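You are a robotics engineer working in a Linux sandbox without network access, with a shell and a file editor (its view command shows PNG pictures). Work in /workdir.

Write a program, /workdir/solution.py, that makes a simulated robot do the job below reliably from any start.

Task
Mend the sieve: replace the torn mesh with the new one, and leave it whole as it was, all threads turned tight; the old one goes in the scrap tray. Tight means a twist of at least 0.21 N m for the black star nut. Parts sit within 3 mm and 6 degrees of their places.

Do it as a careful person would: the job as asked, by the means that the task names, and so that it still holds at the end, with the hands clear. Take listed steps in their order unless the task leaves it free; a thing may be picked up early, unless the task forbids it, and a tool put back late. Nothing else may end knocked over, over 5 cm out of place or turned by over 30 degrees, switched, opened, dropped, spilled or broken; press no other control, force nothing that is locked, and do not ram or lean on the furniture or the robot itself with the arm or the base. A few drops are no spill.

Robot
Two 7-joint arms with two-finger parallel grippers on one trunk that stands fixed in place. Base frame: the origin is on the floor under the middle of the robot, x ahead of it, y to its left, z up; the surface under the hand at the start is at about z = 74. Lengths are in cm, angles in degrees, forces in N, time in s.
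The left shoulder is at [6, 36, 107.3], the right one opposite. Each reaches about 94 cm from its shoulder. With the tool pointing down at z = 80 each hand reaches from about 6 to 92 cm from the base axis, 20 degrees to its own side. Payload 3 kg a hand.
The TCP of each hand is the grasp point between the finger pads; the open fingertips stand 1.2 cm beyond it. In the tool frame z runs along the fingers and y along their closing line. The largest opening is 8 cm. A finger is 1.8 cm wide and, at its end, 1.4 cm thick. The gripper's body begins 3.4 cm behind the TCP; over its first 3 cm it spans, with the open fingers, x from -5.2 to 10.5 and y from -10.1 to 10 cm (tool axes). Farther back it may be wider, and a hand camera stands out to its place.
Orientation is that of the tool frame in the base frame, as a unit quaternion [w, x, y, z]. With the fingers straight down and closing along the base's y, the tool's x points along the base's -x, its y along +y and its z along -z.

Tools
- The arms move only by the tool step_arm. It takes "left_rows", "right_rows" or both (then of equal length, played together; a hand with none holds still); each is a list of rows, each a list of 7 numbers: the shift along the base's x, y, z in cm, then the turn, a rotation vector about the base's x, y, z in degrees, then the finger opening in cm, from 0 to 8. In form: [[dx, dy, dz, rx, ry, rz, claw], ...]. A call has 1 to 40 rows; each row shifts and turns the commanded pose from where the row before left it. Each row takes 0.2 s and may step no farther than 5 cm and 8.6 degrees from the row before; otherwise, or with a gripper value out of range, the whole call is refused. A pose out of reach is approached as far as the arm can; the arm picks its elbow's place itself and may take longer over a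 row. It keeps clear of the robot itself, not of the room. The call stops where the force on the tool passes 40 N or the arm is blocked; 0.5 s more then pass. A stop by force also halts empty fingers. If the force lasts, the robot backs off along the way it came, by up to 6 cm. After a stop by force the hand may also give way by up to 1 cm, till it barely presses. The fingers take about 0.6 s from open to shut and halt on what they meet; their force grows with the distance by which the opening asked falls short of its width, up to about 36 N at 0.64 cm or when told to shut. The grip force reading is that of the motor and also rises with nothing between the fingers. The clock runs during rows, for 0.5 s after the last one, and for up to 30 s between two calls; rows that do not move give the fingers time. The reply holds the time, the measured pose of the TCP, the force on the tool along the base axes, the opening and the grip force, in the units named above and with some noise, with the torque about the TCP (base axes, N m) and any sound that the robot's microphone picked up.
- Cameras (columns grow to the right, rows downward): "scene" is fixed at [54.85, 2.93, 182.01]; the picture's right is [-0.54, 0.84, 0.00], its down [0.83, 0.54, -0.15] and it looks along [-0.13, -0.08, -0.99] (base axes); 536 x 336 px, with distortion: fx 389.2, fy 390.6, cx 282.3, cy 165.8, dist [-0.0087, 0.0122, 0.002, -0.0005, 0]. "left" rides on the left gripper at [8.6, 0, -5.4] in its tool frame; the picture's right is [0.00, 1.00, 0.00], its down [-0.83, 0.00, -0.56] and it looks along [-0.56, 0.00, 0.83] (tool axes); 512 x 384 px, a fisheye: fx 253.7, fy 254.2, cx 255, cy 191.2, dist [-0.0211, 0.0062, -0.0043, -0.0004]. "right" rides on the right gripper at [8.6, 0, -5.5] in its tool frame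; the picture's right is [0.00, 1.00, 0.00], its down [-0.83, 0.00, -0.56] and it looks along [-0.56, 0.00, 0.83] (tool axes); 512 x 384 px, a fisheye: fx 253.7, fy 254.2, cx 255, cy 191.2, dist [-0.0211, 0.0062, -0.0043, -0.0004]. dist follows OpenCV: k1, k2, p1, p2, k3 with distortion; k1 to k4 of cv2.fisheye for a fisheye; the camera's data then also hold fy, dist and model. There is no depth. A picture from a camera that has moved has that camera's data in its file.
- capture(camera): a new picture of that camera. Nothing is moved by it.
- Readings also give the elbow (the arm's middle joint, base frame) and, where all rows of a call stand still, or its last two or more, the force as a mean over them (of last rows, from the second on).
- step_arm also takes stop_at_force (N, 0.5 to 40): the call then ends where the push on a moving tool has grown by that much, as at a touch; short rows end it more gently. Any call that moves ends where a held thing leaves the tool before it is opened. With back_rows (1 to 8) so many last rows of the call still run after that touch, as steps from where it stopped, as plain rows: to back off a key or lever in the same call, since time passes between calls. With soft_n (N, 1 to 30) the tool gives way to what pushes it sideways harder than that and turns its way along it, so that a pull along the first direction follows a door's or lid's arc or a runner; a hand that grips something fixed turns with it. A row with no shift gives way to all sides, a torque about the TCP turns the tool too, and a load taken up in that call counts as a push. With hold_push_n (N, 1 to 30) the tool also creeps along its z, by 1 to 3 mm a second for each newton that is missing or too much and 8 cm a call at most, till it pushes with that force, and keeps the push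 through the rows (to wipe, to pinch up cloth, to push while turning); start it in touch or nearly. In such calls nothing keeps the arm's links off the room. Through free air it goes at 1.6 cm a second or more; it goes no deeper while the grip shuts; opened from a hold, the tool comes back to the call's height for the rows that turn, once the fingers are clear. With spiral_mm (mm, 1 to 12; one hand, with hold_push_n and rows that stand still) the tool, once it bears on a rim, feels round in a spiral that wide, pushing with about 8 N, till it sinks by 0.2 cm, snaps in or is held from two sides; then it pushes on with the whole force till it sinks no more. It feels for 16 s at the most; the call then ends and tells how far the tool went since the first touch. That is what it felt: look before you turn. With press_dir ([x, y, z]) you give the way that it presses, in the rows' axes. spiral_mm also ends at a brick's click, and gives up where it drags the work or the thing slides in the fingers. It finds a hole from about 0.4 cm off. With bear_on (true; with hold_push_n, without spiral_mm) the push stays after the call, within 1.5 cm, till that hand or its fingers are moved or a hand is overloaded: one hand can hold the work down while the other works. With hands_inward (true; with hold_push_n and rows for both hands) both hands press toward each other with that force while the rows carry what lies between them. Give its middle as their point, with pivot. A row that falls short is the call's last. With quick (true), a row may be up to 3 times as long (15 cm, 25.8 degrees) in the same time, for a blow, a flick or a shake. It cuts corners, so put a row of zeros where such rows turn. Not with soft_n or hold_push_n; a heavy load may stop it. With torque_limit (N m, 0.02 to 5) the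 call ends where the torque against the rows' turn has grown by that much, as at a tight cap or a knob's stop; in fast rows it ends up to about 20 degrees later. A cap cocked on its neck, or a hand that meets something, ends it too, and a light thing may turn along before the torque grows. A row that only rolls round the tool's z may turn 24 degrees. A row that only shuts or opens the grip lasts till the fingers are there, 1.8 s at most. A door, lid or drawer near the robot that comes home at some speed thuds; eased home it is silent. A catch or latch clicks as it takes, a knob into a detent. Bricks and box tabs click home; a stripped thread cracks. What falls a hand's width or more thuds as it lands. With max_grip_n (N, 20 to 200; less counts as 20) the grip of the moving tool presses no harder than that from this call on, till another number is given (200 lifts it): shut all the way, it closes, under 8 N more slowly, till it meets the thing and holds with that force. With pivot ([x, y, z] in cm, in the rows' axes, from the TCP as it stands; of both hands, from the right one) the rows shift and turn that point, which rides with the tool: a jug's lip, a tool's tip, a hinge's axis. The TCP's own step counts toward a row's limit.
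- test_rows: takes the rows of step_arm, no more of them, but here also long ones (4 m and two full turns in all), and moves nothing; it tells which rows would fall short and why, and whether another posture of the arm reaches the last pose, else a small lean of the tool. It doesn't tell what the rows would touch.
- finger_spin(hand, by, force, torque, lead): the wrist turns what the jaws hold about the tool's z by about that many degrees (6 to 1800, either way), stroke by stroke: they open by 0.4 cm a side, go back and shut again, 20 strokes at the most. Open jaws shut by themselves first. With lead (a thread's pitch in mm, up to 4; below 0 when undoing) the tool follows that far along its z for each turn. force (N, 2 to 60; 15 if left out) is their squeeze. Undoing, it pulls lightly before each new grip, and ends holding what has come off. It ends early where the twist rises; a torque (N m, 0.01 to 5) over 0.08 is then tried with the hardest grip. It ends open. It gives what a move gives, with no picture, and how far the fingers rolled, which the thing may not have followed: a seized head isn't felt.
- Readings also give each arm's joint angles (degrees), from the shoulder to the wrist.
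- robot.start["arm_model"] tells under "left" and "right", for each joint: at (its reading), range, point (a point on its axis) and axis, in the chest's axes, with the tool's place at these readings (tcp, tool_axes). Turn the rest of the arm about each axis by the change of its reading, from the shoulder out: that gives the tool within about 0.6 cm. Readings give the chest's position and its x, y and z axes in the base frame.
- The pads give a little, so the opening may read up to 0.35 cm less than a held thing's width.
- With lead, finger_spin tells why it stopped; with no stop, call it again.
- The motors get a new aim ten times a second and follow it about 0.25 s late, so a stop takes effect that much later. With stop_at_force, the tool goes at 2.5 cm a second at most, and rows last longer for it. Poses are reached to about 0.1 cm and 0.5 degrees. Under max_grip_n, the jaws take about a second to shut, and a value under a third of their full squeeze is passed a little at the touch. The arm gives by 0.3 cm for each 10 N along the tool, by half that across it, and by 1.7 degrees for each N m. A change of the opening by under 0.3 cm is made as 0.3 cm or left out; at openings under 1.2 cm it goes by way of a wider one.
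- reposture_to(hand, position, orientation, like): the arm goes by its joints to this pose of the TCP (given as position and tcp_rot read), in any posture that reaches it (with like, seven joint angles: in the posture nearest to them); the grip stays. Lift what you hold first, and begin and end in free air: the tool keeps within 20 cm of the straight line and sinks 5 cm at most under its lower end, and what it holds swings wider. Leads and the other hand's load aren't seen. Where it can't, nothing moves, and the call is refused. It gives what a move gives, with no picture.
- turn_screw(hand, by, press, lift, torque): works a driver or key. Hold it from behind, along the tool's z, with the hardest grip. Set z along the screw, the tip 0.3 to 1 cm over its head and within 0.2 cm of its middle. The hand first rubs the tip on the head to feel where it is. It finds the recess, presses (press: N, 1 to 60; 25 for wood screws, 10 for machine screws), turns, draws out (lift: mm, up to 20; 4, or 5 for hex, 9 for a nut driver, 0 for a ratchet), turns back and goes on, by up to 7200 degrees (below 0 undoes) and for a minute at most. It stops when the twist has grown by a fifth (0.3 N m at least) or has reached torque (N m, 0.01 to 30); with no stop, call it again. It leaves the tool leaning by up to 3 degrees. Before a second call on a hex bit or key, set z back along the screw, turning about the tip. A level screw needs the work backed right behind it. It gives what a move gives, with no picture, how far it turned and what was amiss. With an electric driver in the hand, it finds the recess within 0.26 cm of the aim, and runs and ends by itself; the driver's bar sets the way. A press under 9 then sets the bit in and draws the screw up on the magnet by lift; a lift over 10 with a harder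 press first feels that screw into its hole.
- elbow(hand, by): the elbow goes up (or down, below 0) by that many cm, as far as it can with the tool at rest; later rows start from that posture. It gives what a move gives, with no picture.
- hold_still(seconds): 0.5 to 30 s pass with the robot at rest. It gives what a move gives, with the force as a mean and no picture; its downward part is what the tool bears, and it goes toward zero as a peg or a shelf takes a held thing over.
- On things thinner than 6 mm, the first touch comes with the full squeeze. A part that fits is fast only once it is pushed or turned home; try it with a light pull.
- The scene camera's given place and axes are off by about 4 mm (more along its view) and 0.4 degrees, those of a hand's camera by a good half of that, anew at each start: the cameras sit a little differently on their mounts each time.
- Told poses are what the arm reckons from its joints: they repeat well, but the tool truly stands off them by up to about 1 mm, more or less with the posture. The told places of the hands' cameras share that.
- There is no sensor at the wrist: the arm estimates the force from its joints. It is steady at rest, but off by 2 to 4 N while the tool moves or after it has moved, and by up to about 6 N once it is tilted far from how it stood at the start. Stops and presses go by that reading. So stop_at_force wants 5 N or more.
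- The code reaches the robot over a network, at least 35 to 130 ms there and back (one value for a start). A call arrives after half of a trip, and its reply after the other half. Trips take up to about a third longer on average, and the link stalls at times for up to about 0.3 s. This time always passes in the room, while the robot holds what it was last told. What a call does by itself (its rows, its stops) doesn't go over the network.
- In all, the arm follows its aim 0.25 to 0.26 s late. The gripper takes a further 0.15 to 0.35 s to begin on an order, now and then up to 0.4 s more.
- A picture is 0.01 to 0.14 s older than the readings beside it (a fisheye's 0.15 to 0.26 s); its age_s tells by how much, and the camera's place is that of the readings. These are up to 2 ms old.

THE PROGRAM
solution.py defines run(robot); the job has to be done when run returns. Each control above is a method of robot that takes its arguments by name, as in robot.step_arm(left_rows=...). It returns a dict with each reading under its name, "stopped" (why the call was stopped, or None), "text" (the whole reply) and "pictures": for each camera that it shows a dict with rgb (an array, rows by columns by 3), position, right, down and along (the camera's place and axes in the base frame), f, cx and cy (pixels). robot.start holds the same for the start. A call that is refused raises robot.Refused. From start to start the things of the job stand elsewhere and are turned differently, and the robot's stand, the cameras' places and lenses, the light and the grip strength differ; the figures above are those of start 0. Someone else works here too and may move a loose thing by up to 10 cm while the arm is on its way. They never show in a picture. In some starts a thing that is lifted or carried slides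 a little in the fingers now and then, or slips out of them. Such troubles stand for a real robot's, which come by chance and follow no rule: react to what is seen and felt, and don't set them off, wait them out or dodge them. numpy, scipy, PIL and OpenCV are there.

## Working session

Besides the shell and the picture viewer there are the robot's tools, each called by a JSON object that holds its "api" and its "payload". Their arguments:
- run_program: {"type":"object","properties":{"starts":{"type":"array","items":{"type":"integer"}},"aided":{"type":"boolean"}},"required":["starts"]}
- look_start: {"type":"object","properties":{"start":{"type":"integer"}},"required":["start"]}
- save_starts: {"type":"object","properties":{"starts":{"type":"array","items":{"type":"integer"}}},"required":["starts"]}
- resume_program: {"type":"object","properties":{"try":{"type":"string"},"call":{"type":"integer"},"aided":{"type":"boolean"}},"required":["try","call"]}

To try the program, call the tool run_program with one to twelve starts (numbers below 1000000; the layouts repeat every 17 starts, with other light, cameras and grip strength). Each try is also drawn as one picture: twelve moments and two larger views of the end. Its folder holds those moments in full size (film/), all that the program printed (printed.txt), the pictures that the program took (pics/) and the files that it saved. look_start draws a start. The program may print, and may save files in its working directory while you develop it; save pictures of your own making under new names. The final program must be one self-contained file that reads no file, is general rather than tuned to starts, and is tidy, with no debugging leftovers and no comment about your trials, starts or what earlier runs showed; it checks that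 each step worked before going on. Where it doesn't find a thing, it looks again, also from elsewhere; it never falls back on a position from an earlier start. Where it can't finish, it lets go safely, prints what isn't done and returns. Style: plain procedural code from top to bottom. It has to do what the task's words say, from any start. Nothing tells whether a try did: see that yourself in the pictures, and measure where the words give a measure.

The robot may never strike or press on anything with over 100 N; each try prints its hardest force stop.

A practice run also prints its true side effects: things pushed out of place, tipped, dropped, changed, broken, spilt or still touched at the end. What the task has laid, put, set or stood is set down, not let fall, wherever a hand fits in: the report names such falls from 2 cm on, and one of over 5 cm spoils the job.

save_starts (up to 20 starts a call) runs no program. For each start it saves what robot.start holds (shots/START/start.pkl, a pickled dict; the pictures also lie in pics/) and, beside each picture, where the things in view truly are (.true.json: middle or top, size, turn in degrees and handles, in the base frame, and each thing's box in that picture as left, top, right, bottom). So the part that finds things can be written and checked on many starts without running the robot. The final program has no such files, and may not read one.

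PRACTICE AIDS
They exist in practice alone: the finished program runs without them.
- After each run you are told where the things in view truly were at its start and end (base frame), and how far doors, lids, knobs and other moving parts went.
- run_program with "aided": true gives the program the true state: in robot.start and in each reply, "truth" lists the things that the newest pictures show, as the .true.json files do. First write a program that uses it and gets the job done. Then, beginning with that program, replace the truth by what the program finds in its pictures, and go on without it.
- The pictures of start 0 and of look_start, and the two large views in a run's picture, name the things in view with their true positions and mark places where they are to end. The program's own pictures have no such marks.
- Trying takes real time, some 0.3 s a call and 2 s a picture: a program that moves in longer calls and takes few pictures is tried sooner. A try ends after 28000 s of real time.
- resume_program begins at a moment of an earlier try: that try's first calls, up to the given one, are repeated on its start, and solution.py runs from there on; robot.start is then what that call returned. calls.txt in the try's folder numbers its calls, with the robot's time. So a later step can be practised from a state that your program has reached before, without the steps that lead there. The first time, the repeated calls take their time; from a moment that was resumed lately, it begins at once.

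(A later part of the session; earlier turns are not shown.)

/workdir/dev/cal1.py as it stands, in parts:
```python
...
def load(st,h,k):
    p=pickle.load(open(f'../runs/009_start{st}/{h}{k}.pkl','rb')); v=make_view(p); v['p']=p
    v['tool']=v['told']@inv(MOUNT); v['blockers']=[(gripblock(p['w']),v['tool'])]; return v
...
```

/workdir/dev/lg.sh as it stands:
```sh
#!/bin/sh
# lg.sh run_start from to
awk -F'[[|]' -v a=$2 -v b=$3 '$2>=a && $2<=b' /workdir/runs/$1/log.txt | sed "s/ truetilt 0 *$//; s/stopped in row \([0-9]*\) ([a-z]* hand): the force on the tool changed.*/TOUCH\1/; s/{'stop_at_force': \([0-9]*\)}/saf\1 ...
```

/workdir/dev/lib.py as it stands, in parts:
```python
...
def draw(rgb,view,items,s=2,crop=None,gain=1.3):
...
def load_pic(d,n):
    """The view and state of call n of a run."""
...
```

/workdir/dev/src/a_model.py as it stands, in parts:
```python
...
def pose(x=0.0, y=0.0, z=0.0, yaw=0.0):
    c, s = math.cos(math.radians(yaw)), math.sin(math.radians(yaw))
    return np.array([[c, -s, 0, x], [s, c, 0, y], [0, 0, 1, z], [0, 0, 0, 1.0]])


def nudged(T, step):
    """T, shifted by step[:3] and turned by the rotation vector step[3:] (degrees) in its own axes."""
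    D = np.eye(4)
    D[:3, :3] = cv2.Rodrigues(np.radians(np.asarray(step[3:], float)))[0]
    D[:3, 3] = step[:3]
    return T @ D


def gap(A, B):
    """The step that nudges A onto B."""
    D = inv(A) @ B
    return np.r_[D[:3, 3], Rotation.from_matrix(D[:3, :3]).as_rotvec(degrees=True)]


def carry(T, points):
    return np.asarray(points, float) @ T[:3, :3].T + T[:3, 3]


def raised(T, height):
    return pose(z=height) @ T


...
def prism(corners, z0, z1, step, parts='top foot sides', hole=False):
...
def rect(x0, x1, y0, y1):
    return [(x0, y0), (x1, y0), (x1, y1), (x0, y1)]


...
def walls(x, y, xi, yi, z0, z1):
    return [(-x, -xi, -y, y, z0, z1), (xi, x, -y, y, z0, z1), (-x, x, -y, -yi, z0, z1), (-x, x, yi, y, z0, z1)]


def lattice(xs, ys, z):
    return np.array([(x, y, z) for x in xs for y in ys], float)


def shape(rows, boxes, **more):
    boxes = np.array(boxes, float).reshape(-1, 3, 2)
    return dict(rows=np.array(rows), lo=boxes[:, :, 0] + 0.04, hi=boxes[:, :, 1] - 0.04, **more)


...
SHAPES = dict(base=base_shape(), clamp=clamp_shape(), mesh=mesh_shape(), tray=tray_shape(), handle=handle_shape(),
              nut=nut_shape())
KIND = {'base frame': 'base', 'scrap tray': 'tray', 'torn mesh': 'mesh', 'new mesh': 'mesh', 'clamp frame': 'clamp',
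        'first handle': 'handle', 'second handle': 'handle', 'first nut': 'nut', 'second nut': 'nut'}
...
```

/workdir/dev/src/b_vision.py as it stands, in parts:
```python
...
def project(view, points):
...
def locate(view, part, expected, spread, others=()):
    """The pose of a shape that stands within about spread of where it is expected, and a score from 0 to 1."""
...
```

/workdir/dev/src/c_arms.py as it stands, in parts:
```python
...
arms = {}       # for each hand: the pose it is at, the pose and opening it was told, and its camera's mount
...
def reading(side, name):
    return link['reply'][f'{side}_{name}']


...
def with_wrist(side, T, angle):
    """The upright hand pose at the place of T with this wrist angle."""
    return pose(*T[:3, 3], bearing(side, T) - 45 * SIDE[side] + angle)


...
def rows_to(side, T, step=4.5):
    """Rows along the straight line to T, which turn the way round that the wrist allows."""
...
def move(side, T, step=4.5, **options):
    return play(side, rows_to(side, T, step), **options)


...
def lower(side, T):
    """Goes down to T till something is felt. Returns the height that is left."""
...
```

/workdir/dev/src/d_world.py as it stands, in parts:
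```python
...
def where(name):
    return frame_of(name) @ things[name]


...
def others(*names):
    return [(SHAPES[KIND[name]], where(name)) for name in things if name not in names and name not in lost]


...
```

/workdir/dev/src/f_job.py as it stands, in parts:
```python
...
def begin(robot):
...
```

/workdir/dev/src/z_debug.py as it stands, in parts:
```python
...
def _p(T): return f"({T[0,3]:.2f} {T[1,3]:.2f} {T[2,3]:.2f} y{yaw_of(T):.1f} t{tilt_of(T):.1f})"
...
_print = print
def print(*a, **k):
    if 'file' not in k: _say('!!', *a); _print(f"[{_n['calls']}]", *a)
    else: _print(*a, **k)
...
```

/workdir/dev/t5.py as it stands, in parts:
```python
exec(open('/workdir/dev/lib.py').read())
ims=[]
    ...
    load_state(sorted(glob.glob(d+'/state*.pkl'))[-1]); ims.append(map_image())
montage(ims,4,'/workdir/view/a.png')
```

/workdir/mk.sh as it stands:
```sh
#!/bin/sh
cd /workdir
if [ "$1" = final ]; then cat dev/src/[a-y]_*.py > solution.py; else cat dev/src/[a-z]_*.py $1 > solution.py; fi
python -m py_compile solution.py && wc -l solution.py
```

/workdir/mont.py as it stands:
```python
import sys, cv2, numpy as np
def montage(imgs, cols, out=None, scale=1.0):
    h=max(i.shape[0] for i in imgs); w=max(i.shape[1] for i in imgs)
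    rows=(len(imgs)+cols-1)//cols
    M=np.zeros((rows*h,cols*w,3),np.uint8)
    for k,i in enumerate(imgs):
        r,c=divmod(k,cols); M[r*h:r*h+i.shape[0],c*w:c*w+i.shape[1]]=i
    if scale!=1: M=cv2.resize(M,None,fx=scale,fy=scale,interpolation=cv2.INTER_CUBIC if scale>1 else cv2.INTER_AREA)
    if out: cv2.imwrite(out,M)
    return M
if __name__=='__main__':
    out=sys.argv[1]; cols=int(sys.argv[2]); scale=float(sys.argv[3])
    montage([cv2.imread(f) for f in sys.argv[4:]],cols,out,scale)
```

```bash
cd /workdir && dev/lg.sh 015_start2 200 253; echo;  dev/lg.sh 015_start3 184 216
```

```text
[200|345s] step l n2 [57.52 -15.71 87.99] aim (57.56 -15.70 88.00 y-120.6 t0.6) F[-1.7 1.5 0.3] w2.01 j3 -3.2 
[201|350s] step l n18 [63.99 36.96 83.12] aim (63.94 36.91 83.05 y-8.3 t9.4) F[-0.1 0.3 1.3] w2.01 j3 -32.4 
[202|350s] see new mesh [0.45] (63.39 42.99 73.53 y171.7 t9.4) err [-0.19 -0.12 -1.39] y1.7 truetilt 0 FAILED
[202|350s] !! Trying again: the new mesh is not where it was
[203|351s] step l n2 [63.93 36.99 87.91] aim (63.95 36.90 88.00 y-8.4 t9.2) F[-1.4 0.0 -0.3] w2.01 j3 -34.8 
[204|352s] step l n4 [60.87 43.16 92.92] aim (60.89 43.09 93.00 y-2.3 t0.0) F[1.0 1.3 -1.7] w2.01 j3 -39.7 
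[205|352s] search left new mesh [0.78 0.57 0.53 0.52 0.57 0.55 0.35 0.32] (63.83 42.95 74.86 y170.2 t0.1)
[206|355s] step l n3 [61.31 43.15 91.96] aim (61.33 43.07 92.00 y-2.9 t0.0) F[-0.6 0.6 0.2] w2.01 j3 -38.7 
[207|355s] see new mesh [0.75] (63.80 42.98 74.83 y170.1 t0.2) err [ 0. -0.02 -0.07] y0.1
[208|357s] step l n4 [63.88 37.16 84.84] aim (63.80 37.09 84.82 y-9.9 t0.2) F[-0.7 0.1 -1.0] w2.01 j3 -31.1 
[209|357s] see new mesh [0.81] (63.80 43.04 74.89 y170.0 t0.1) err [ 0. 0.04 -0.01] y0.0
[210|358s] step l n2 [63.78 37.22 80.32] aim (63.78 37.15 80.28 y-10.0 t0.0) F[0.1 -0.2 1.6] w2.01 j3 -27.1 
[211|358s] see new mesh [0.78] (63.85 43.04 74.88 y170.0 t0.1) err [ 0.04 0.03 -0.02] y-0.0
[212|360s] step l n5 [63.85 37.17 77.77] aim (63.84 37.10 77.81 y-10.2 t0.3) F[-0.7 0.2 -2.3] w2.01 j3 -24.8 saf7 
[213|362s] step l n1 [63.85 37.18 77.77] aim (63.84 37.10 77.81 y-10.2 t0.3) F[-0.2 1.7 -1.5] w0.25 j3 -24.6 
[214|363s] step l n7 [63.83 37.16 87.38] aim (63.84 37.10 87.40 y-10.2 t0.3) F[-0.2 -0.4 -0.8] w0.25 j3 -33.1 
[215|367s] step l n13 [56.76 12.71 82.18] aim (56.75 12.56 82.15 y-92.3 t0.2) F[-1.1 1.4 -1.2] w0.25 j3 -12.0 
[216|367s] load new mesh [0.66 0.69] (-0.94 5.88 -2.92 y179.9 t0.6) err [ 0.07 -0.04 0.03] y-0.3
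[216|367s] see base [0.7] (62.63 13.62 74.02 y88.1 t0.0) err [0.03 0.12 0.02] y0.1
[217|368s] step l n1 [56.66 12.89 81.12] aim (56.71 12.83 81.09 y-91.9 t0.5) F[1.4 0.3 -0.3] w0.25 j3 -11.8 
[218|368s] load new mesh [0.71 0.72] (-0.96 5.86 -2.91 y-179.9 t0.7) err [ 0.05 -0.06 0.06] y0.4
[218|368s] see base [0.83] (62.59 13.65 73.97 y88.1 t0.0) err [-0.01 0.15 -0.03] y0.1
[219|369s] step l n1 [56.74 12.88 80.61] aim (56.74 12.88 80.56 y-92.2 t0.8) F[0.2 1.6 -3.2] w0.25 j3 -11.0 
[220|371s] step l n3 [56.77 12.89 80.31] aim (56.68 12.93 79.50 y-91.9 t0.6) F[-0.6 1.9 -0.9] w0.25 j3 -11.2 saf7 TOUCH3
[221|372s] step l n2 [56.71 12.9 79.83] aim (56.68 12.93 79.50 y-91.9 t0.6) F[-0.5 0.5 -0.6] w0.25 j3 -11.0 saf7 TOUCH2
[222|373s] step l n1 [56.69 12.94 79.76] aim (56.68 12.93 79.50 y-91.9 t0.6) F[-1.4 -1.6 4.7] w0.25 j3 -11.1 saf7 
[223|373s] load new mesh [0.57 0.75] (-1.13 5.87 -2.87 y180.0 t4.2) err [ 0.12 -0.05 -0.03] y-0.0 truetilt 4
[224|374s] step l n2 [56.59 13.0 82.01] aim (56.68 12.93 82.18 y-91.9 t0.6) F[-0.9 0.5 -1.0] w0.25 j3 -11.2 
[225|374s] load new mesh [0.69 0.7] (-1.12 5.87 -2.87 y179.9 t4.2) err [ 0.03 -0.04 -0. ] y-0.1 truetilt 3
[225|374s] see base [0.87] (62.61 13.93 73.98 y88.1 t0.0) err [ 0.01 0.43 -0.02] y0.1
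[226|376s] step l n1 [56.74 13.25 81.12] aim (56.77 13.16 81.15 y-91.6 t4.0) F[-1.5 0.1 0.3] w0.25 j3 -7.5 
[227|376s] load new mesh [0.72 0.71] (-1.11 5.88 -2.87 y179.9 t4.2) err [ 0.05 -0.15 -0.01] y0.3
[227|376s] see base [0.75] (62.62 13.87 73.98 y88.2 t0.0) err [ 0.02 0.37 -0.02] y0.2
[228|377s] step l n1 [56.78 13.11 80.61] aim (56.73 13.09 80.66 y-91.8 t3.9) F[-0.3 0.2 -0.1] w0.25 j3 -7.3 
[229|378s] step l n1 [56.65 13.18 80.41] aim (56.66 13.13 80.44 y-91.3 t4.0) F[-1.2 0.7 0.9] w0.25 j3 -7.1 
[230|385s] step l n32 [56.67 13.23 79.93] aim (56.66 13.13 79.94 y-91.3 t4.0) F[-0.4 2.0 3.3] w0.25 j3 -7.2 saf14 
[231|386s] step l n1 [56.65 13.16 79.65] aim (56.66 13.13 79.64 y-91.3 t4.0) F[-0.6 -0.9 3.8] w0.25 j3 -7.0 saf7 
[232|386s] load new mesh [0.5 0.74] (-1.10 5.89 -2.79 y179.8 t8.9) err [ 0.06 -0.32 -0.04] y-0.6 truetilt 5
[233|387s] step l n2 [56.59 13.22 82.0] aim (56.66 13.13 82.20 y-91.3 t4.0) F[-1.6 -0.1 -2.5] w0.25 j3 -7.0 
[234|387s] load new mesh [0.73 0.74] (-1.11 5.89 -2.82 y179.9 t8.6) err [ 0.1 -0.24 -0.14] y-0.5 truetilt 4
[234|387s] see base [0.81] (62.56 13.38 73.98 y88.1 t0.0) err [ 0.06 -0.12 -0.02] y0.1
[235|389s] step l n1 [56.77 12.81 81.12] aim (56.71 12.80 81.19 y-91.6 t8.1) F[-0.3 -0.2 0.9] w0.25 j3 -2.4 
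[236|389s] load new mesh [0.75 0.75] (-1.32 5.88 -2.76 y179.8 t8.5) err [ 0.06 -0.02 -0.06] y0.0
[236|389s] see base [0.79] (62.57 13.41 73.98 y88.1 t0.0) err [ 0.07 -0.09 -0.02] y0.1
[237|390s] step l n1 [56.55 12.65 80.59] aim (56.62 12.63 80.68 y-91.6 t8.2) F[-0.9 1.6 -1.6] w0.25 j3 -2.1 
[238|391s] step l n1 [56.72 12.71 80.4] aim (56.73 12.67 80.47 y-91.5 t8.2) F[-1.4 0.2 -0.7] w0.25 j3 -2.0 
[239|398s] step l n32 [56.72 12.71 79.68] aim (56.73 12.67 79.97 y-91.5 t8.2) F[-1.0 -0.4 -0.5] w0.25 j3 -2.6 saf14 
[240|399s] step l n1 [56.7 12.7 79.65] aim (56.73 12.67 79.67 y-91.5 t8.2) F[-0.8 -0.7 -0.5] w0.25 j3 -2.6 saf7 
[241|399s] load new mesh [0.77 0.77] (-1.54 5.87 -2.71 y179.9 t8.1) err [ 0.02 0.12 -0.02] y0.1
[242|400s] step l n2 [56.68 12.68 78.85] aim (56.73 12.67 78.72 y-91.5 t8.2) F[1.2 -0.5 0.6] w0.25 j3 -2.1 saf7 TOUCH2
[243|402s] step l n1 [56.68 12.69 78.86] aim (56.68 12.68 78.85 y-92.0 t8.8) F[0.0 -0.2 0.1] w2.05 j3 -2.1 
[244|403s] step l n3 [56.7 12.77 85.76] aim (56.68 12.68 85.85 y-92.0 t8.8) F[-0.7 0.8 -0.8] w2.05 j3 -4.6 
[245|403s] see new mesh [0.8] (62.47 13.66 76.06 y88.1 t0.9) err [-0.01 0.26 0.06] y0.1
[245|403s] see base [0.84] (62.51 13.52 73.99 y88.3 t0.0) err [ 0.01 0.02 -0.01] y0.3
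[245|403s] STEP put_on clamp
[246|404s] step l n1 [56.68 12.73 88.03] aim (56.68 12.68 88.00 y-92.0 t8.8) F[-1.0 0.5 -0.9] w2.05 j3 -5.1 
[247|406s] step l n7 [76.32 18.22 83.81] aim (76.24 18.22 83.60 y-92.0 t0.2) F[0.0 0.9 0.5] w4.03 j3 -10.3 
[248|406s] see clamp [0.44] (82.93 17.98 73.99 y88.0 t0.2) err [1.83 5.88 0.04] y-1.0 truetilt 0 FAILED
[248|406s] !! Trying again: the clamp is not where it was
[249|408s] step l n2 [76.25 18.28 87.86] aim (76.28 18.26 88.00 y-91.7 t0.2) F[0.6 0.6 0.9] w4.03 j3 -10.5 
[250|409s] step l n4 [78.02 21.49 93.02] aim (78.05 21.47 93.00 y-90.8 t0.0) F[-1.5 1.0 0.1] w4.03 j3 -10.9 
[251|409s] search left clamp [0.88 0.44 0.6 0.88 0.44 0.55 0.47 0.39] (81.05 12.07 73.98 y89.3 t0.2)
[252|412s] step l n4 [76.64 15.88 91.99] aim (76.69 15.88 92.00 y-97.0 t0.0) F[0.4 2.3 0.5] w4.03 j3 -10.5 
[253|412s] see clamp [0.89] (81.05 12.08 73.98 y89.3 t0.2) err [-0.05 -0.01 0.03] y0.3
[253|412s] !! Stopped as there is no room for the clamp. Not done: put the clamp frame on; put the first handle on; put the second handle on; put the first nut on; tighte

[184|335s] step l n17 [61.86 45.43 84.58] aim (61.74 45.50 84.66 y-148.1 t1.1) F[0.9 -0.2 1.1] w2.03 j3 54.4 
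[185|335s] see new mesh [0.83] (59.63 51.12 74.84 y32.3 t0.6) err [-0.06 0.01 -0.06] y0.3
[186|336s] step l n1 [62.01 45.62 80.12] aim (61.91 45.68 80.22 y-147.7 t0.0) F[0.3 -1.3 0.3] w2.03 j3 48.3 
[187|336s] see new mesh [0.78] (59.63 51.13 74.87 y32.0 t0.6) err [-0.06 0.03 -0.03] y0.0
[188|338s] step l n5 [61.91 45.63 77.88] aim (61.81 45.68 77.93 y-148.0 t0.4) F[0.2 -1.9 0.9] w2.03 j3 45.3 saf7 
[189|340s] step l n1 [61.89 45.63 77.8] aim (61.81 45.68 77.93 y-148.0 t0.4) F[0.9 -1.2 0.6] w0.23 j3 45.2 
[190|341s] step l n7 [61.86 45.62 82.41] aim (61.81 45.68 87.53 y-148.0 t0.4) F[1.7 0.7 -0.3] w0.0 j3 51.2 stopped in row 4 (left hand): the held thing left the tool; the
[190|341s] !! Trying again: the new mesh slipped out of the fingers
[191|343s] step l n1 [61.86 45.61 82.42] aim (61.86 45.62 82.41 y-148.1 t0.3) F[2.0 0.1 -0.2] w0.81 j3 51.2 
[192|344s] step l n2 [61.92 45.65 88.0] aim (61.86 45.62 88.00 y-148.1 t0.3) F[0.0 -1.0 0.5] w0.81 j3 58.0 
[193|345s] step l n4 [61.55 52.65 93.03] aim (61.56 52.66 93.00 y-142.1 t0.0) F[0.0 -0.3 0.2] w0.81 j3 61.7 
[194|345s] search left new mesh [0.82 0.82 0.31 0.22 0.45 0.25 0.31 0.09] (59.86 50.86 74.89 y31.7 t0.8)
[195|347s] step l n3 [61.84 52.38 91.97] aim (61.87 52.35 92.00 y-143.4 t0.0) F[1.0 -0.3 -0.4] w0.81 j3 60.3 
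[196|347s] see new mesh [0.8] (59.86 50.81 74.86 y31.8 t0.5) err [-0.04 -0.01 -0.04] y-0.2
[197|350s] step l n4 [62.07 45.32 84.86] aim (62.07 45.32 84.81 y-148.2 t0.5) F[0.6 0.6 0.5] w2.0 j3 53.9 
[198|350s] see new mesh [0.88] (59.84 50.84 74.87 y31.7 t0.4) err [-0.05 0.04 -0.03] y-0.3
[199|351s] step l n2 [62.04 45.35 80.27] aim (62.06 45.37 80.23 y-148.3 t0.0) F[-0.1 -0.4 0.2] w2.0 j3 48.0 
[200|351s] see new mesh [0.77] (59.84 50.82 74.87 y31.7 t0.4) err [-0.05 0.02 -0.03] y-0.3
[201|353s] step l n5 [62.04 45.28 77.75] aim (62.06 45.33 77.80 y-148.5 t0.3) F[0.7 0.3 -0.1] w2.0 j3 45.3 saf7 
[202|354s] step l n1 [62.03 45.28 77.76] aim (62.06 45.33 77.80 y-148.5 t0.3) F[0.6 0.4 -0.5] w0.23 j3 45.3 
[203|356s] step l n7 [62.03 45.27 87.5] aim (62.06 45.33 87.46 y-148.5 t0.3) F[1.2 0.6 -1.7] w0.23 j3 57.6 
[204|360s] step l n14 [67.33 18.18 82.18] aim (67.37 18.26 82.20 y-60.0 t0.6) F[0.3 -1.4 -0.9] w0.23 j3 36.4 
[205|360s] load new mesh [0.74 0.74] (-1.08 -5.80 -2.92 y180.0 t0.4) err [-0.01 0.01 0. ] y-0.2 truetilt 1
[205|360s] see base [0.7] (61.91 15.97 74.03 y120.1 t0.0) err [ 0.21 -0.33 0.03] y0.1
[206|361s] step l n1 [67.46 17.94 81.24] aim (67.48 17.97 81.19 y-59.7 t0.4) F[1.6 -1.2 -0.4] w0.23 j3 35.9 
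[207|361s] load new mesh [0.74 0.75] (-1.07 -5.81 -2.93 y180.0 t0.3) err [-0.01 0.01 -0.05] y0.3
[207|361s] see base [0.29] (61.91 15.97 74.03 y120.1 t0.0) err [ 0.21 -0.33 0.03] y0.1 truetilt 0 FAILED
[207|361s] !! Trying again: the base is not where it was
[208|364s] step l n5 [67.43 17.93 87.38] aim (67.43 18.01 87.47 y-59.7 t0.3) F[-0.3 -1.7 -0.7] w0.23 j3 39.9 
[209|365s] step l n5 [60.78 18.14 92.89] aim (60.78 18.20 93.00 y-63.1 t0.0) F[1.1 0.1 0.1] w0.23 j3 50.4 
[210|365s] search left base [0.56 0.74 0.38 0.34] (61.72 16.30 74.01 y120.3 t0.2)
[211|368s] step l n3 [60.67 18.48 91.99] aim (60.64 18.55 92.00 y-64.5 t0.0) F[0.4 0.1 0.1] w0.23 j3 49.8 
[212|368s] see base [0.77] (61.73 16.27 73.99 y120.3 t0.0) err [ 0.03 -0.03 -0.01] y0.3
[213|370s] step l n6 [67.25 18.24 82.19] aim (67.27 18.26 82.25 y-59.7 t0.3) F[1.2 -0.1 -1.8] w0.23 j3 36.4 
[214|370s] load new mesh [0.75 0.76] (-1.07 -5.81 -2.94 y-180.0 t0.4) err [ 0.05 0.04 -0.05] y0.2 truetilt 1
[214|370s] see base [0.69] (61.67 16.34 74.04 y120.1 t0.0) err [-0.03 0.04 0.04] y0.1
[215|372s] step l n1 [67.24 18.31 81.19] aim (67.20 18.34 81.24 y-59.9 t0.6) F[2.3 -0.2 0.3] w0.23 j3 35.3 
[216|372s] load new mesh [0.75 0.75] (-1.07 -5.81 -2.94 y-180.0 t0.3) err [-0.03 0.02 -0.08] y0.2 truetilt 1
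[216|372s] see base [0.3] (61.67 16.34 74.04 y120.1 t0.0) err [-0.03 0.04 0.04] y0.1 truetilt 0 FAILED
[216|372s] !! Trying again: the base is not where it was
```

```bash
cd /workdir && dev/lg.sh 015_start8 196 252 150; cat > dev/show.py <<'E'
exec(open('/workdir/dev/lib.py').read())
ims=[]
for a in sys.argv[1:]:
    d,n=a.split(':'); v=load_pic('/workdir/runs/'+d,int(n))
    ims.append(draw(v['rgb'],v,[(SHAPES[KIND[k]],where(k)) for k in things if k not in lost],1.5)); cv2.putText(ims[-1],a,(5,20),0,.6,(0,255,255),2)
montage(ims,2,'/workdir/view/a.png')
E
python dev/show.py 015_start3:205 015_start3:207 015_start2:225 015_start8:243
```

```text
[196|353s] step l n2 [59.06 -18.66 78.37] aim (58.98 -18.64 78.39 y-90.4 t0.4) F[-0.3 1.4 0.1] w0.26 j3 -15.8 
[197|354s] step l n3 [59.07 -18.65 77.36] aim (58.98 -18.64 77.24 y-90.4 t0.4) F[-1.3 2.4 4.4] w0.26 j3 -15.6 saf7 
[198|355s] step l n1 [59.06 -18.64 77.35] aim (58.98 -18.64 77.26 y-90.4 t0.4) F[-1.0 0.4 1.3] w2.05 j3 -15.5 
[199|356s] step l n3 [58.99 -18.63 84.04] aim (58.98 -18.64 84.26 y-90.4 t0.4) F[-1.8 1.2 0.4] w2.05 j3 -15.9 
[200|356s] see torn mesh [0.87] (64.88 -17.78 74.38 y89.5 t0.1) err [-0.02 0.02 -0.02] y0.5
[200|356s] STEP put_on new mesh
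[201|358s] step l n2 [59.05 -18.65 87.99] aim (58.98 -18.64 88.00 y-90.4 t0.4) F[-1.2 1.2 -0.4] w2.05 j3 -16.1 
[202|362s] step l n16 [65.61 43.12 85.23] aim (65.54 43.06 85.16 y-6.9 t2.9) F[-1.3 1.1 1.8] w2.05 j3 -38.6 
[203|362s] see new mesh [0.72] (65.62 48.75 75.01 y173.5 t2.0) err [-0.08 -0.1 0.11] y0.5
[204|363s] step l n2 [66.04 42.98 80.67] aim (65.96 42.98 80.61 y-6.5 t0.0) F[-0.9 0.5 0.1] w2.05 j3 -35.8 
[205|363s] see new mesh [0.66] (65.58 48.78 75.03 y173.5 t1.8) err [-0.11 -0.07 0.13] y0.5
[206|365s] step l n5 [65.98 43.08 78.26] aim (65.85 43.01 78.20 y-6.5 t0.1) F[-0.6 0.5 0.2] w2.05 j3 -34.6 saf7 
[207|367s] step l n1 [65.99 43.09 78.26] aim (65.88 43.01 78.20 y-6.5 t0.1) F[-0.5 1.9 -0.1] w0.23 j3 -34.6 
[208|369s] step l n7 [65.96 43.11 87.95] aim (65.89 43.01 87.93 y-6.5 t0.1) F[-2.2 -0.1 -0.1] w0.23 j3 -42.0 
[209|372s] step l n16 [59.31 10.85 82.34] aim (59.27 10.81 82.32 y-107.0 t1.7) F[0.3 2.3 0.5] w0.23 j3 -18.8 
[210|372s] load new mesh [0.65 0.68] (-1.00 5.73 -3.26 y-179.7 t2.1) err [-0.11 -0.05 0.18] y0.4 truetilt 2
[210|372s] see base [0.75] (65.09 10.22 74.04 y73.0 t0.0) err [-0.01 -0.08 0.04] y-0.0
[211|374s] step l n1 [59.3 11.08 81.35] aim (59.27 11.04 81.27 y-107.5 t1.9) F[-0.8 0.0 -0.3] w0.23 j3 -17.6 
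[212|374s] load new mesh [0.67 0.69] (-1.02 5.74 -3.29 y-179.7 t2.2) err [-0.12 -0.03 0.11] y-0.0 truetilt 1
[212|374s] see base [0.88] (65.07 10.19 74.00 y73.1 t0.0) err [-0.03 -0.11 0. ] y0.1
[213|375s] step l n1 [59.29 11.02 80.82] aim (59.26 10.96 80.80 y-107.4 t2.3) F[0.6 0.9 0.5] w0.23 j3 -17.2 
[214|376s] step l n3 [59.22 10.92 79.77] aim (59.16 10.93 79.79 y-107.4 t2.4) F[-0.2 0.7 0.0] w0.23 j3 -15.9 saf7 
[215|376s] load new mesh [0.67 0.73] (-1.01 5.83 -3.56 y-179.8 t1.1) err [-0.1 -0.08 -0.07] y-0.1 truetilt 2
[216|378s] step l n1 [59.26 10.92 79.49] aim (59.16 10.93 79.40 y-107.4 t2.4) F[-0.7 0.1 1.9] w0.23 j3 -16.0 saf7 
[217|379s] step l n1 [59.23 10.94 79.36] aim (59.16 10.93 79.40 y-107.4 t2.4) F[-1.0 0.1 0.2] w2.05 j3 -15.5 
[218|380s] step l n3 [59.18 10.97 86.44] aim (59.16 10.93 86.40 y-107.4 t2.4) F[-1.3 1.1 -1.7] w2.05 j3 -18.6 
[219|380s] see new mesh [0.81] (65.19 10.09 75.86 y72.8 t1.1) err [-0.03 0.01 -0.14] y-0.2
[219|380s] see base [0.83] (65.06 10.24 73.99 y73.1 t0.0) err [-0.04 -0.06 -0.01] y0.1
[219|380s] STEP put_on clamp
[220|382s] step l n1 [59.2 11.0 87.99] aim (59.16 10.93 88.00 y-107.4 t2.4) F[0.3 0.5 -0.4] w2.05 j3 -21.1 
[221|384s] step l n7 [79.62 9.98 83.53] aim (79.56 9.98 83.61 y-106.9 t0.2) F[-1.5 1.2 0.7] w4.03 j3 -16.9 
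[222|384s] see clamp [0.9] (85.97 8.03 74.02 y73.0 t0.2) err [-0.03 0.04 0.07] y0.0
[223|385s] step l n2 [79.6 9.97 79.06] aim (79.56 9.99 79.03 y-107.0 t0.0) F[-1.1 0.4 1.5] w4.03 j3 -16.0 
[224|385s] see clamp [0.9] (85.98 8.02 74.01 y73.0 t0.2) err [-0.01 0.02 0.06] y0.0
[225|388s] step l n5 [79.67 9.95 76.67] aim (79.62 10.00 76.62 y-106.9 t0.1) F[-2.8 1.3 -0.5] w4.03 j3 -15.4 saf7 
[226|389s] step l n1 [79.68 9.97 76.66] aim (79.62 10.00 76.62 y-106.9 t0.1) F[-2.7 1.5 -0.3] w2.57 j3 -15.4 
[227|391s] step l n8 [79.63 9.96 87.22] aim (79.62 10.00 87.19 y-106.9 t0.1) F[-0.3 0.8 -1.2] w2.57 j3 -18.0 
[228|393s] step l n9 [58.76 12.14 87.62] aim (58.75 12.18 87.63 y-107.0 t0.4) F[-1.0 1.1 -1.9] w2.57 j3 -21.2 
[229|393s] load clamp [0.91 0.91] (-0.01 6.77 -2.64 y-179.9 t0.3) err [ 0.03 -0.03 0.04] y0.1
[229|393s] see base [0.9] (64.99 10.28 74.01 y73.1 t0.0) err [-0.11 -0.02 0.01] y0.1
[230|395s] step l n1 [58.57 12.28 86.58] aim (58.51 12.29 86.58 y-106.9 t0.7) F[-1.6 1.2 -1.6] w2.57 j3 -20.9 
[231|395s] load clamp [0.87 0.87] (-0.00 6.77 -2.64 y-179.9 t0.3) err [-0.01 -0.04 0.02] y0.1
[231|395s] see base [0.92] (64.98 10.29 74.01 y73.1 t0.0) err [-0.12 -0.01 0.01] y0.1
[232|396s] step l n1 [58.53 12.24 86.18] aim (58.51 12.22 86.16 y-106.9 t0.5) F[-0.4 2.8 -1.3] w2.57 j3 -20.6 
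[233|397s] step l n3 [58.55 12.2 85.04] aim (58.49 12.23 85.06 y-106.9 t0.3) F[0.9 0.2 -1.0] w2.57 j3 -19.9 saf7 
[234|397s] load clamp [0.89 0.89] (0.03 6.78 -2.64 y-179.9 t0.3) err [-0.03 -0.12 0.02] y0.1
[235|401s] step l n10 [58.51 12.18 80.13] aim (58.49 12.23 80.06 y-106.9 t0.3) F[-1.6 0.7 2.0] w2.57 j3 -18.0 saf7 TOUCH10
[236|402s] step l n1 [58.51 12.17 80.12] aim (58.51 12.18 80.13 y-106.9 t0.5) F[-1.7 0.2 2.0] w3.96 j3 -18.0 
[237|403s] step l n3 [58.54 12.22 87.15] aim (58.51 12.18 87.13 y-106.9 t0.5) F[-0.4 0.4 0.5] w3.96 j3 -20.9 
[238|403s] see clamp [0.9] (64.94 10.22 77.49 y73.1 t0.2) err [-0.05 -0.08 0.04] y0.1
[238|403s] see base [0.86] (65.09 10.22 74.00 y73.4 t0.0) err [-0.01 -0.08 0. ] y0.4
[238|403s] STEP put_on first handle
[239|404s] step l n1 [58.53 12.24 87.98] aim (58.51 12.18 88.00 y-106.9 t0.5) F[-0.4 2.3 -0.7] w3.96 j3 -21.1 
[240|408s] step l n14 [51.8 19.06 82.85] aim (51.81 19.04 82.87 y-16.6 t0.7) F[-0.7 1.5 1.5] w5.97 j3 -33.9 
[241|408s] see first handle [0.81] (52.07 18.97 73.99 y163.5 t0.9) err [-0.04 0.02 0.01] y0.5
[242|409s] step l n2 [51.82 19.06 78.32] aim (51.81 19.05 78.29 y-16.5 t0.0) F[0.0 2.1 1.1] w5.97 j3 -26.4 
[243|409s] see first handle [0.42] (52.07 18.97 73.99 y163.5 t0.9) err [-0.04 0.02 0.01] y0.5 truetilt 0 FAILED
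[243|409s] !! Trying again: the first handle is not where it was
[244|411s] step l n4 [51.77 18.96 88.02] aim (51.81 19.03 88.00 y-16.7 t0.1) F[-1.3 0.6 -1.3] w5.97 j3 -39.4 
[245|413s] step l n4 [49.66 19.77 93.0] aim (49.68 19.69 93.00 y-16.6 t0.0) F[-0.1 1.7 -1.0] w5.97 j3 -43.2 
[246|413s] search left first handle [0.92 0.41 0.39 0.86 0.48 0.5 0.47 0.43] (52.02 18.94 74.01 y163.2 t0.7)
[247|416s] step l n4 [49.61 19.7 87.99] aim (49.62 19.65 88.00 y-16.5 t0.0) F[-1.4 0.3 -0.1] w5.97 j3 -44.3 
[248|416s] see first handle [0.97] (52.06 18.94 73.96 y163.2 t0.7) err [-0.06 0.01 -0.03] y0.2
[249|418s] step l n4 [51.75 19.04 82.79] aim (51.79 19.04 82.86 y-16.8 t0.7) F[-0.7 0.6 0.0] w5.97 j3 -34.4 
[250|418s] see first handle [0.85] (52.08 18.96 73.96 y163.3 t0.6) err [-0.04 0.02 -0.02] y0.3
[251|419s] step l n2 [51.8 19.07 78.23] aim (51.81 19.05 78.26 y-16.7 t0.0) F[-0.5 2.7 0.2] w5.97 j3 -28.3 
[252|419s] see first handle [0.46] (52.08 18.96 73.96 y163.3 t0.6) err [-0.04 0.02 -0.02] y0.3 truetilt 0 FAILED
[252|419s] !! Trying again: the first handle is not where it was
```

View /workdir/view/a.png

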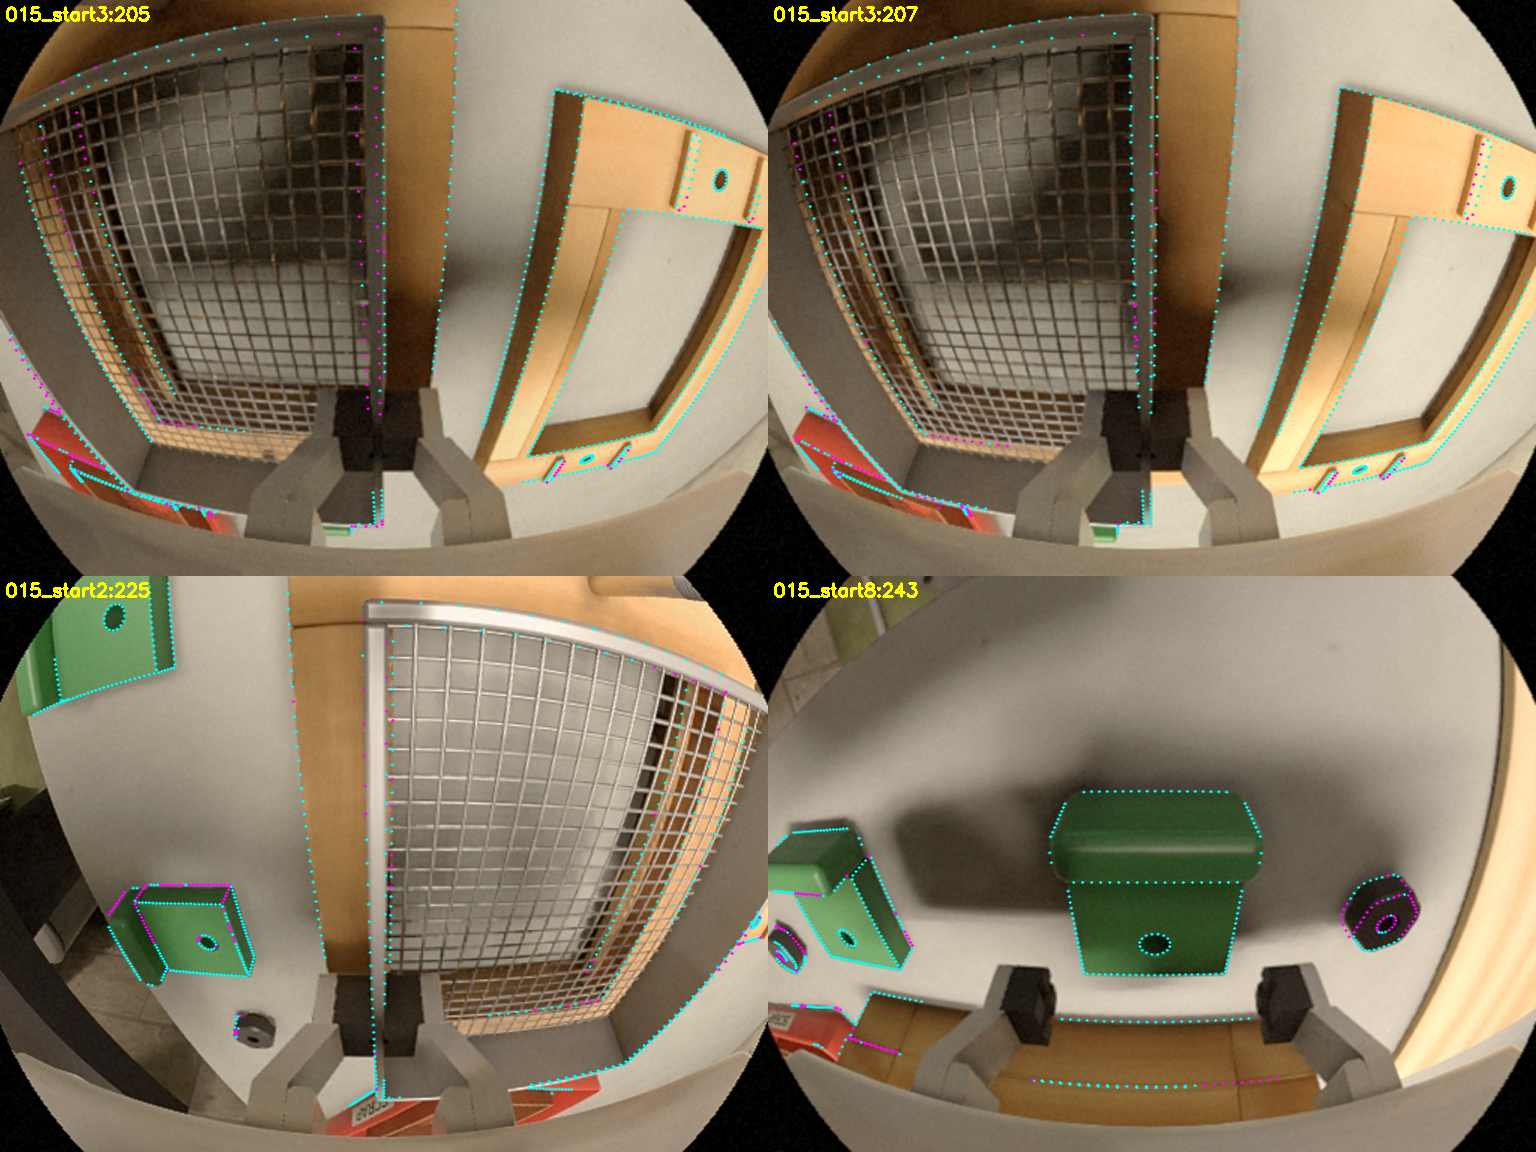

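```bash
cd /workdir && cat > dev/x1.py <<'E'

def run(robot):
    begin(robot)
    def probe(side, pts):
        s=''
        for x,y in pts:
            for w in (-120,-40,40,120):
                keep=arms[side]['aim']; T=with_wrist(side,pose(x,y,77),w)
                rows=rows_to(side,raised(T,10),20)+rows_to(side,T,20); arms[side]['aim']=keep
                r=robot.test_rows(**{side+'_rows':np.array(rows).tolist()})['text']
                if (x,y,w)==(*pts[0],-120): _print(r[:300])
                s+='X' if 'short' in r.lower() and 'no row' not in r.lower() and 'none' not in r.lower()[:60] else '.'
            s+=' '
        return s
    pts=[(40,-17),(42,-24),(50,-20),(38,-5),(32,5),(58,-20)]
    for R in [pose(40,-31,104),pose(28,-33,104),pose(22,-35,100),pose(30,-33,125)]:
        try: move('right',R)
        except Mishap as e: _print('right',e)
        _print(_p(arms['right']['at']),robot_j('right'),probe('left',pts))
def robot_j(s): return reading(s,'joint angles'),reading(s,'elbow')
E
./mk.sh dev/x1.py
```

```text
1398 solution.py
```

{"api": "run_program", "payload": {"starts": [16], "aided": true}}

```text
start 16: the program ran to its end; ended at 17 s after 100 calls; force stops 0; side effects: none; picture: runs/016_start16/film.png
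truly, at the start (base frame, cm): sieve base frame middle [50.4, 4.8, 78.6], turned -114.0 degrees; new mesh middle [53.2, 44.9, 76.4], turned -55.0 degrees; sieve clamp frame middle [50.4, 4.8, 78.9], turned -114.0 degrees; green sieve handle middle [55.2, 15.5, 81.3], turned 66.0 degrees; green sieve handle middle [45.6, -5.9, 81.3], turned -114.0 degrees; black star nut middle [54.5, 14.0, 82.1], turned -114.0 degrees; black star nut middle [46.3, -4.4, 82.1], turned -114.0 degrees; torn mesh middle [50.4, 4.8, 77.5], turned -114.0 degrees; scrap tray top [57.6, -27.1, 74.4], turned -111.0 degrees; scrap tray middle [57.6, -27.1, 75.7], turned -111.0 degrees; mesh board middle [56.9, 43.4, 75.1], turned -95.0 degrees
truly, at the end (base frame, cm): sieve base frame middle [50.4, 4.8, 78.6], turned -114.0 degrees; new mesh middle [53.2, 44.9, 76.4], turned -55.0 degrees; sieve clamp frame middle [50.4, 4.8, 78.9], turned -114.0 degrees; green sieve handle middle [55.2, 15.5, 81.3], turned 66.0 degrees; green sieve handle middle [45.6, -5.9, 81.3], turned -114.0 degrees; black star nut middle [54.5, 14.0, 82.1], turned -114.0 degrees; black star nut middle [46.3, -4.4, 82.1], turned -114.0 degrees; torn mesh middle [50.4, 4.8, 77.5], turned -114.0 degrees; scrap tray top [57.6, -27.1, 74.4], turned -111.0 degrees; mesh board middle [56.9, 43.4, 75.1], turned -95.0 degrees
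left hand would fall short: row 27, 28 (row 27: the arm would meet the other arm; short by 0.9 cm and 5.0 degrees; another posture of the arm reaches the last pose)
(39.91 -30.98 104.00 y0.0 t0.3) ([7.5, -35.4, 0.9, 157.1, 0.7, 58.0, 7.9], [-5.49, -37.42, 137.78]) XXXX XXXX .... .... .... .... 
every row is in reach
(28.05 -32.95 103.93 y0.0 t0.3) ([7.3, -67.1, 0.6, 173.1, 0.5, 73.6, 7.4], [-19.7, -39.2, 127.21]) .... .... .... .... .... .... 
right the right hand fell short
every row is in reach
(25.97 -33.68 102.66 y0.1 t0.2) ([-35.7, -88.5, 38.6, 173.6, 38.7, 93.4, -31.8], [-16.51, -13.5, 114.51]) .... .... .... .... .... .... 
every row is in reach
(30.03 -32.99 124.98 y0.0 t0.0) ([-49.6, -67.4, 25.1, 135.1, 24.4, 108.5, -31.3], [-8.38, -13.69, 126.41]) .... .... .... .... .... ....
```

```bash
cd /workdir && cat > dev/t6.py <<'E'
exec(open('/workdir/dev/lib.py').read())
import re
cases=[]
for d in sorted(glob.glob('/workdir/runs/01[45]*')):
    for l in open(d+'/log.txt'):
        m=re.match(r'\[(\d+)\|\d+s\]\s+(see|load) (\w+ mesh)',l)
        if m: cases.append((d,int(m[1]),m[2],m[3]))
cases=cases[::2]
def variant(inner,zf,floor):
    rows = prism(rect(-8.05, 8.05, -5.95, 5.95), 0, 3, 0.43)+prism(rect(-7.77, 7.77, -5.67, 5.67), zf, 3, 0.43, inner, True)
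    return shape(rows, walls(8.05, 5.95, 7.77, 5.67, 0, 3)+([(-8,8,-5.9,5.9,-0.1,0)] if floor else []), top=3.0, period=180, colour=((0,0,0),(99,99,99)), face=lattice(range(-6, 7, 3), (-4, 0, 4), 0.2))
V=dict(old=variant('top',0,0),f0=variant('top foot',0,1),f1=variant('top foot',.1,1),f2=variant('top foot',.2,1),f3=variant('top foot',.3,1))
res={k:[] for k in V}; rng=np.random.default_rng(0)
for d,n,how,name in cases:
    v=load_pic(d,n); x=[x for x in v['truth'] if x['name']==name and 'centre' in x]
    if not x or x[0]['tilt']>1: continue
    x=x[0]; T0=pose(*x['centre'][:2],x['centre'][2]-1.5,x['yaw']); P=nudged(T0,rng.normal(size=6)*[.12,.12,.05,.4,.4,.5])
    for k,sh in V.items():
        T,s=locate(v,sh,P,[.2,.2,.15,1.2,1.2,1],others(name)); res[k].append([s,*gap(T0,T),how=='load'])
for k,r in res.items():
    r=np.array(r)
    for h in (0,1): q=r[r[:,7]==h]; print(k,h,len(q),'score',q[:,0].mean().round(2),q[:,0].min().round(2),'rms',np.sqrt((q[:,1:7]**2).mean(0)),'zbias',q[:,3].mean().round(2),'max',abs(q[:,1:7]).max(0))
E
python dev/t6.py
```

```text
old 0 23 score 0.78 0.63 rms [0.07 0.06 0.04 0.35 0.19 0.37] zbias 0.01 max [0.25 0.11 0.09 0.97 0.5  0.75]
old 1 32 score 0.73 0.61 rms [0.07 0.06 0.05 0.49 0.36 0.35] zbias 0.02 max [0.23 0.18 0.16 1.11 0.85 0.77]
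f0 0 23 score 0.76 0.64 rms [0.06 0.06 0.04 0.5  0.21 0.38] zbias -0.02 max [0.22 0.15 0.1  0.84 0.6  0.8 ]
f0 1 32 score 0.73 0.59 rms [0.12 0.06 0.06 0.55 0.35 0.34] zbias 0.01 max [0.42 0.15 0.13 1.54 0.79 0.74]
f1 0 23 score 0.78 0.68 rms [0.07 0.05 0.04 0.27 0.22 0.38] zbias 0.01 max [0.25 0.1  0.1  0.72 0.56 0.72]
f1 1 32 score 0.77 0.68 rms [0.06 0.06 0.05 0.5  0.41 0.36] zbias 0.01 max [0.15 0.18 0.14 0.95 1.16 0.76]
f2 0 23 score 0.75 0.65 rms [0.07 0.06 0.05 0.59 0.29 0.38] zbias 0.02 max [0.26 0.13 0.1  1.3  0.79 0.72]
f2 1 32 score 0.74 0.62 rms [0.07 0.06 0.06 0.83 0.38 0.35] zbias -0.04 max [0.24 0.2  0.16 1.52 1.22 0.73]
f3 0 23 score 0.71 0.63 rms [0.08 0.09 0.08 0.72 0.55 0.37] zbias -0.03 max [0.27 0.31 0.2  1.36 1.12 0.68]
f3 1 32 score 0.68 0.61 rms [0.09 0.09 0.06 1.31 0.43 0.35] zbias -0.03 max [0.35 0.24 0.16 2.05 1.38 0.74]
```

```bash
cd /workdir && cat > dev/t7.py <<'E'
exec(open('/workdir/dev/lib.py').read())
ims=[]
for d,n in (('015_start8',243),('015_start8',224)):
    v=load_pic('/workdir/runs/'+d,n); H=arms['left']['at']; w=pickle.load(open(f'/workdir/runs/{d}/s{n:04d}.pkl','rb'))['width']; s=5
    im=cv2.resize((255*(v['rgb'][:,:,::-1]/255)**.55).astype(np.uint8),None,fx=s,fy=s,interpolation=cv2.INTER_CUBIC)
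    for z in (-1.2,0,1,2,3):
        for t in (0,1,2,3,4):
            p=project(v,carry(H,[-.9,w/2+t,z])); cv2.circle(im,tuple(int(x) for x in (p+.5)*s),3,(0,255,255) if z==0 else (0,0,255),-1)
            p=project(v,carry(H,[-.9,-w/2-t,z])); cv2.circle(im,tuple(int(x) for x in (p+.5)*s),3,(0,255,255) if z==0 else (0,0,255),-1)
    ims.append(im[245*s:375*s,90*s:300*s])
montage(ims,1,'/workdir/view/a.png',.7)
E
python dev/t7.py
```

```text
(no output)
```

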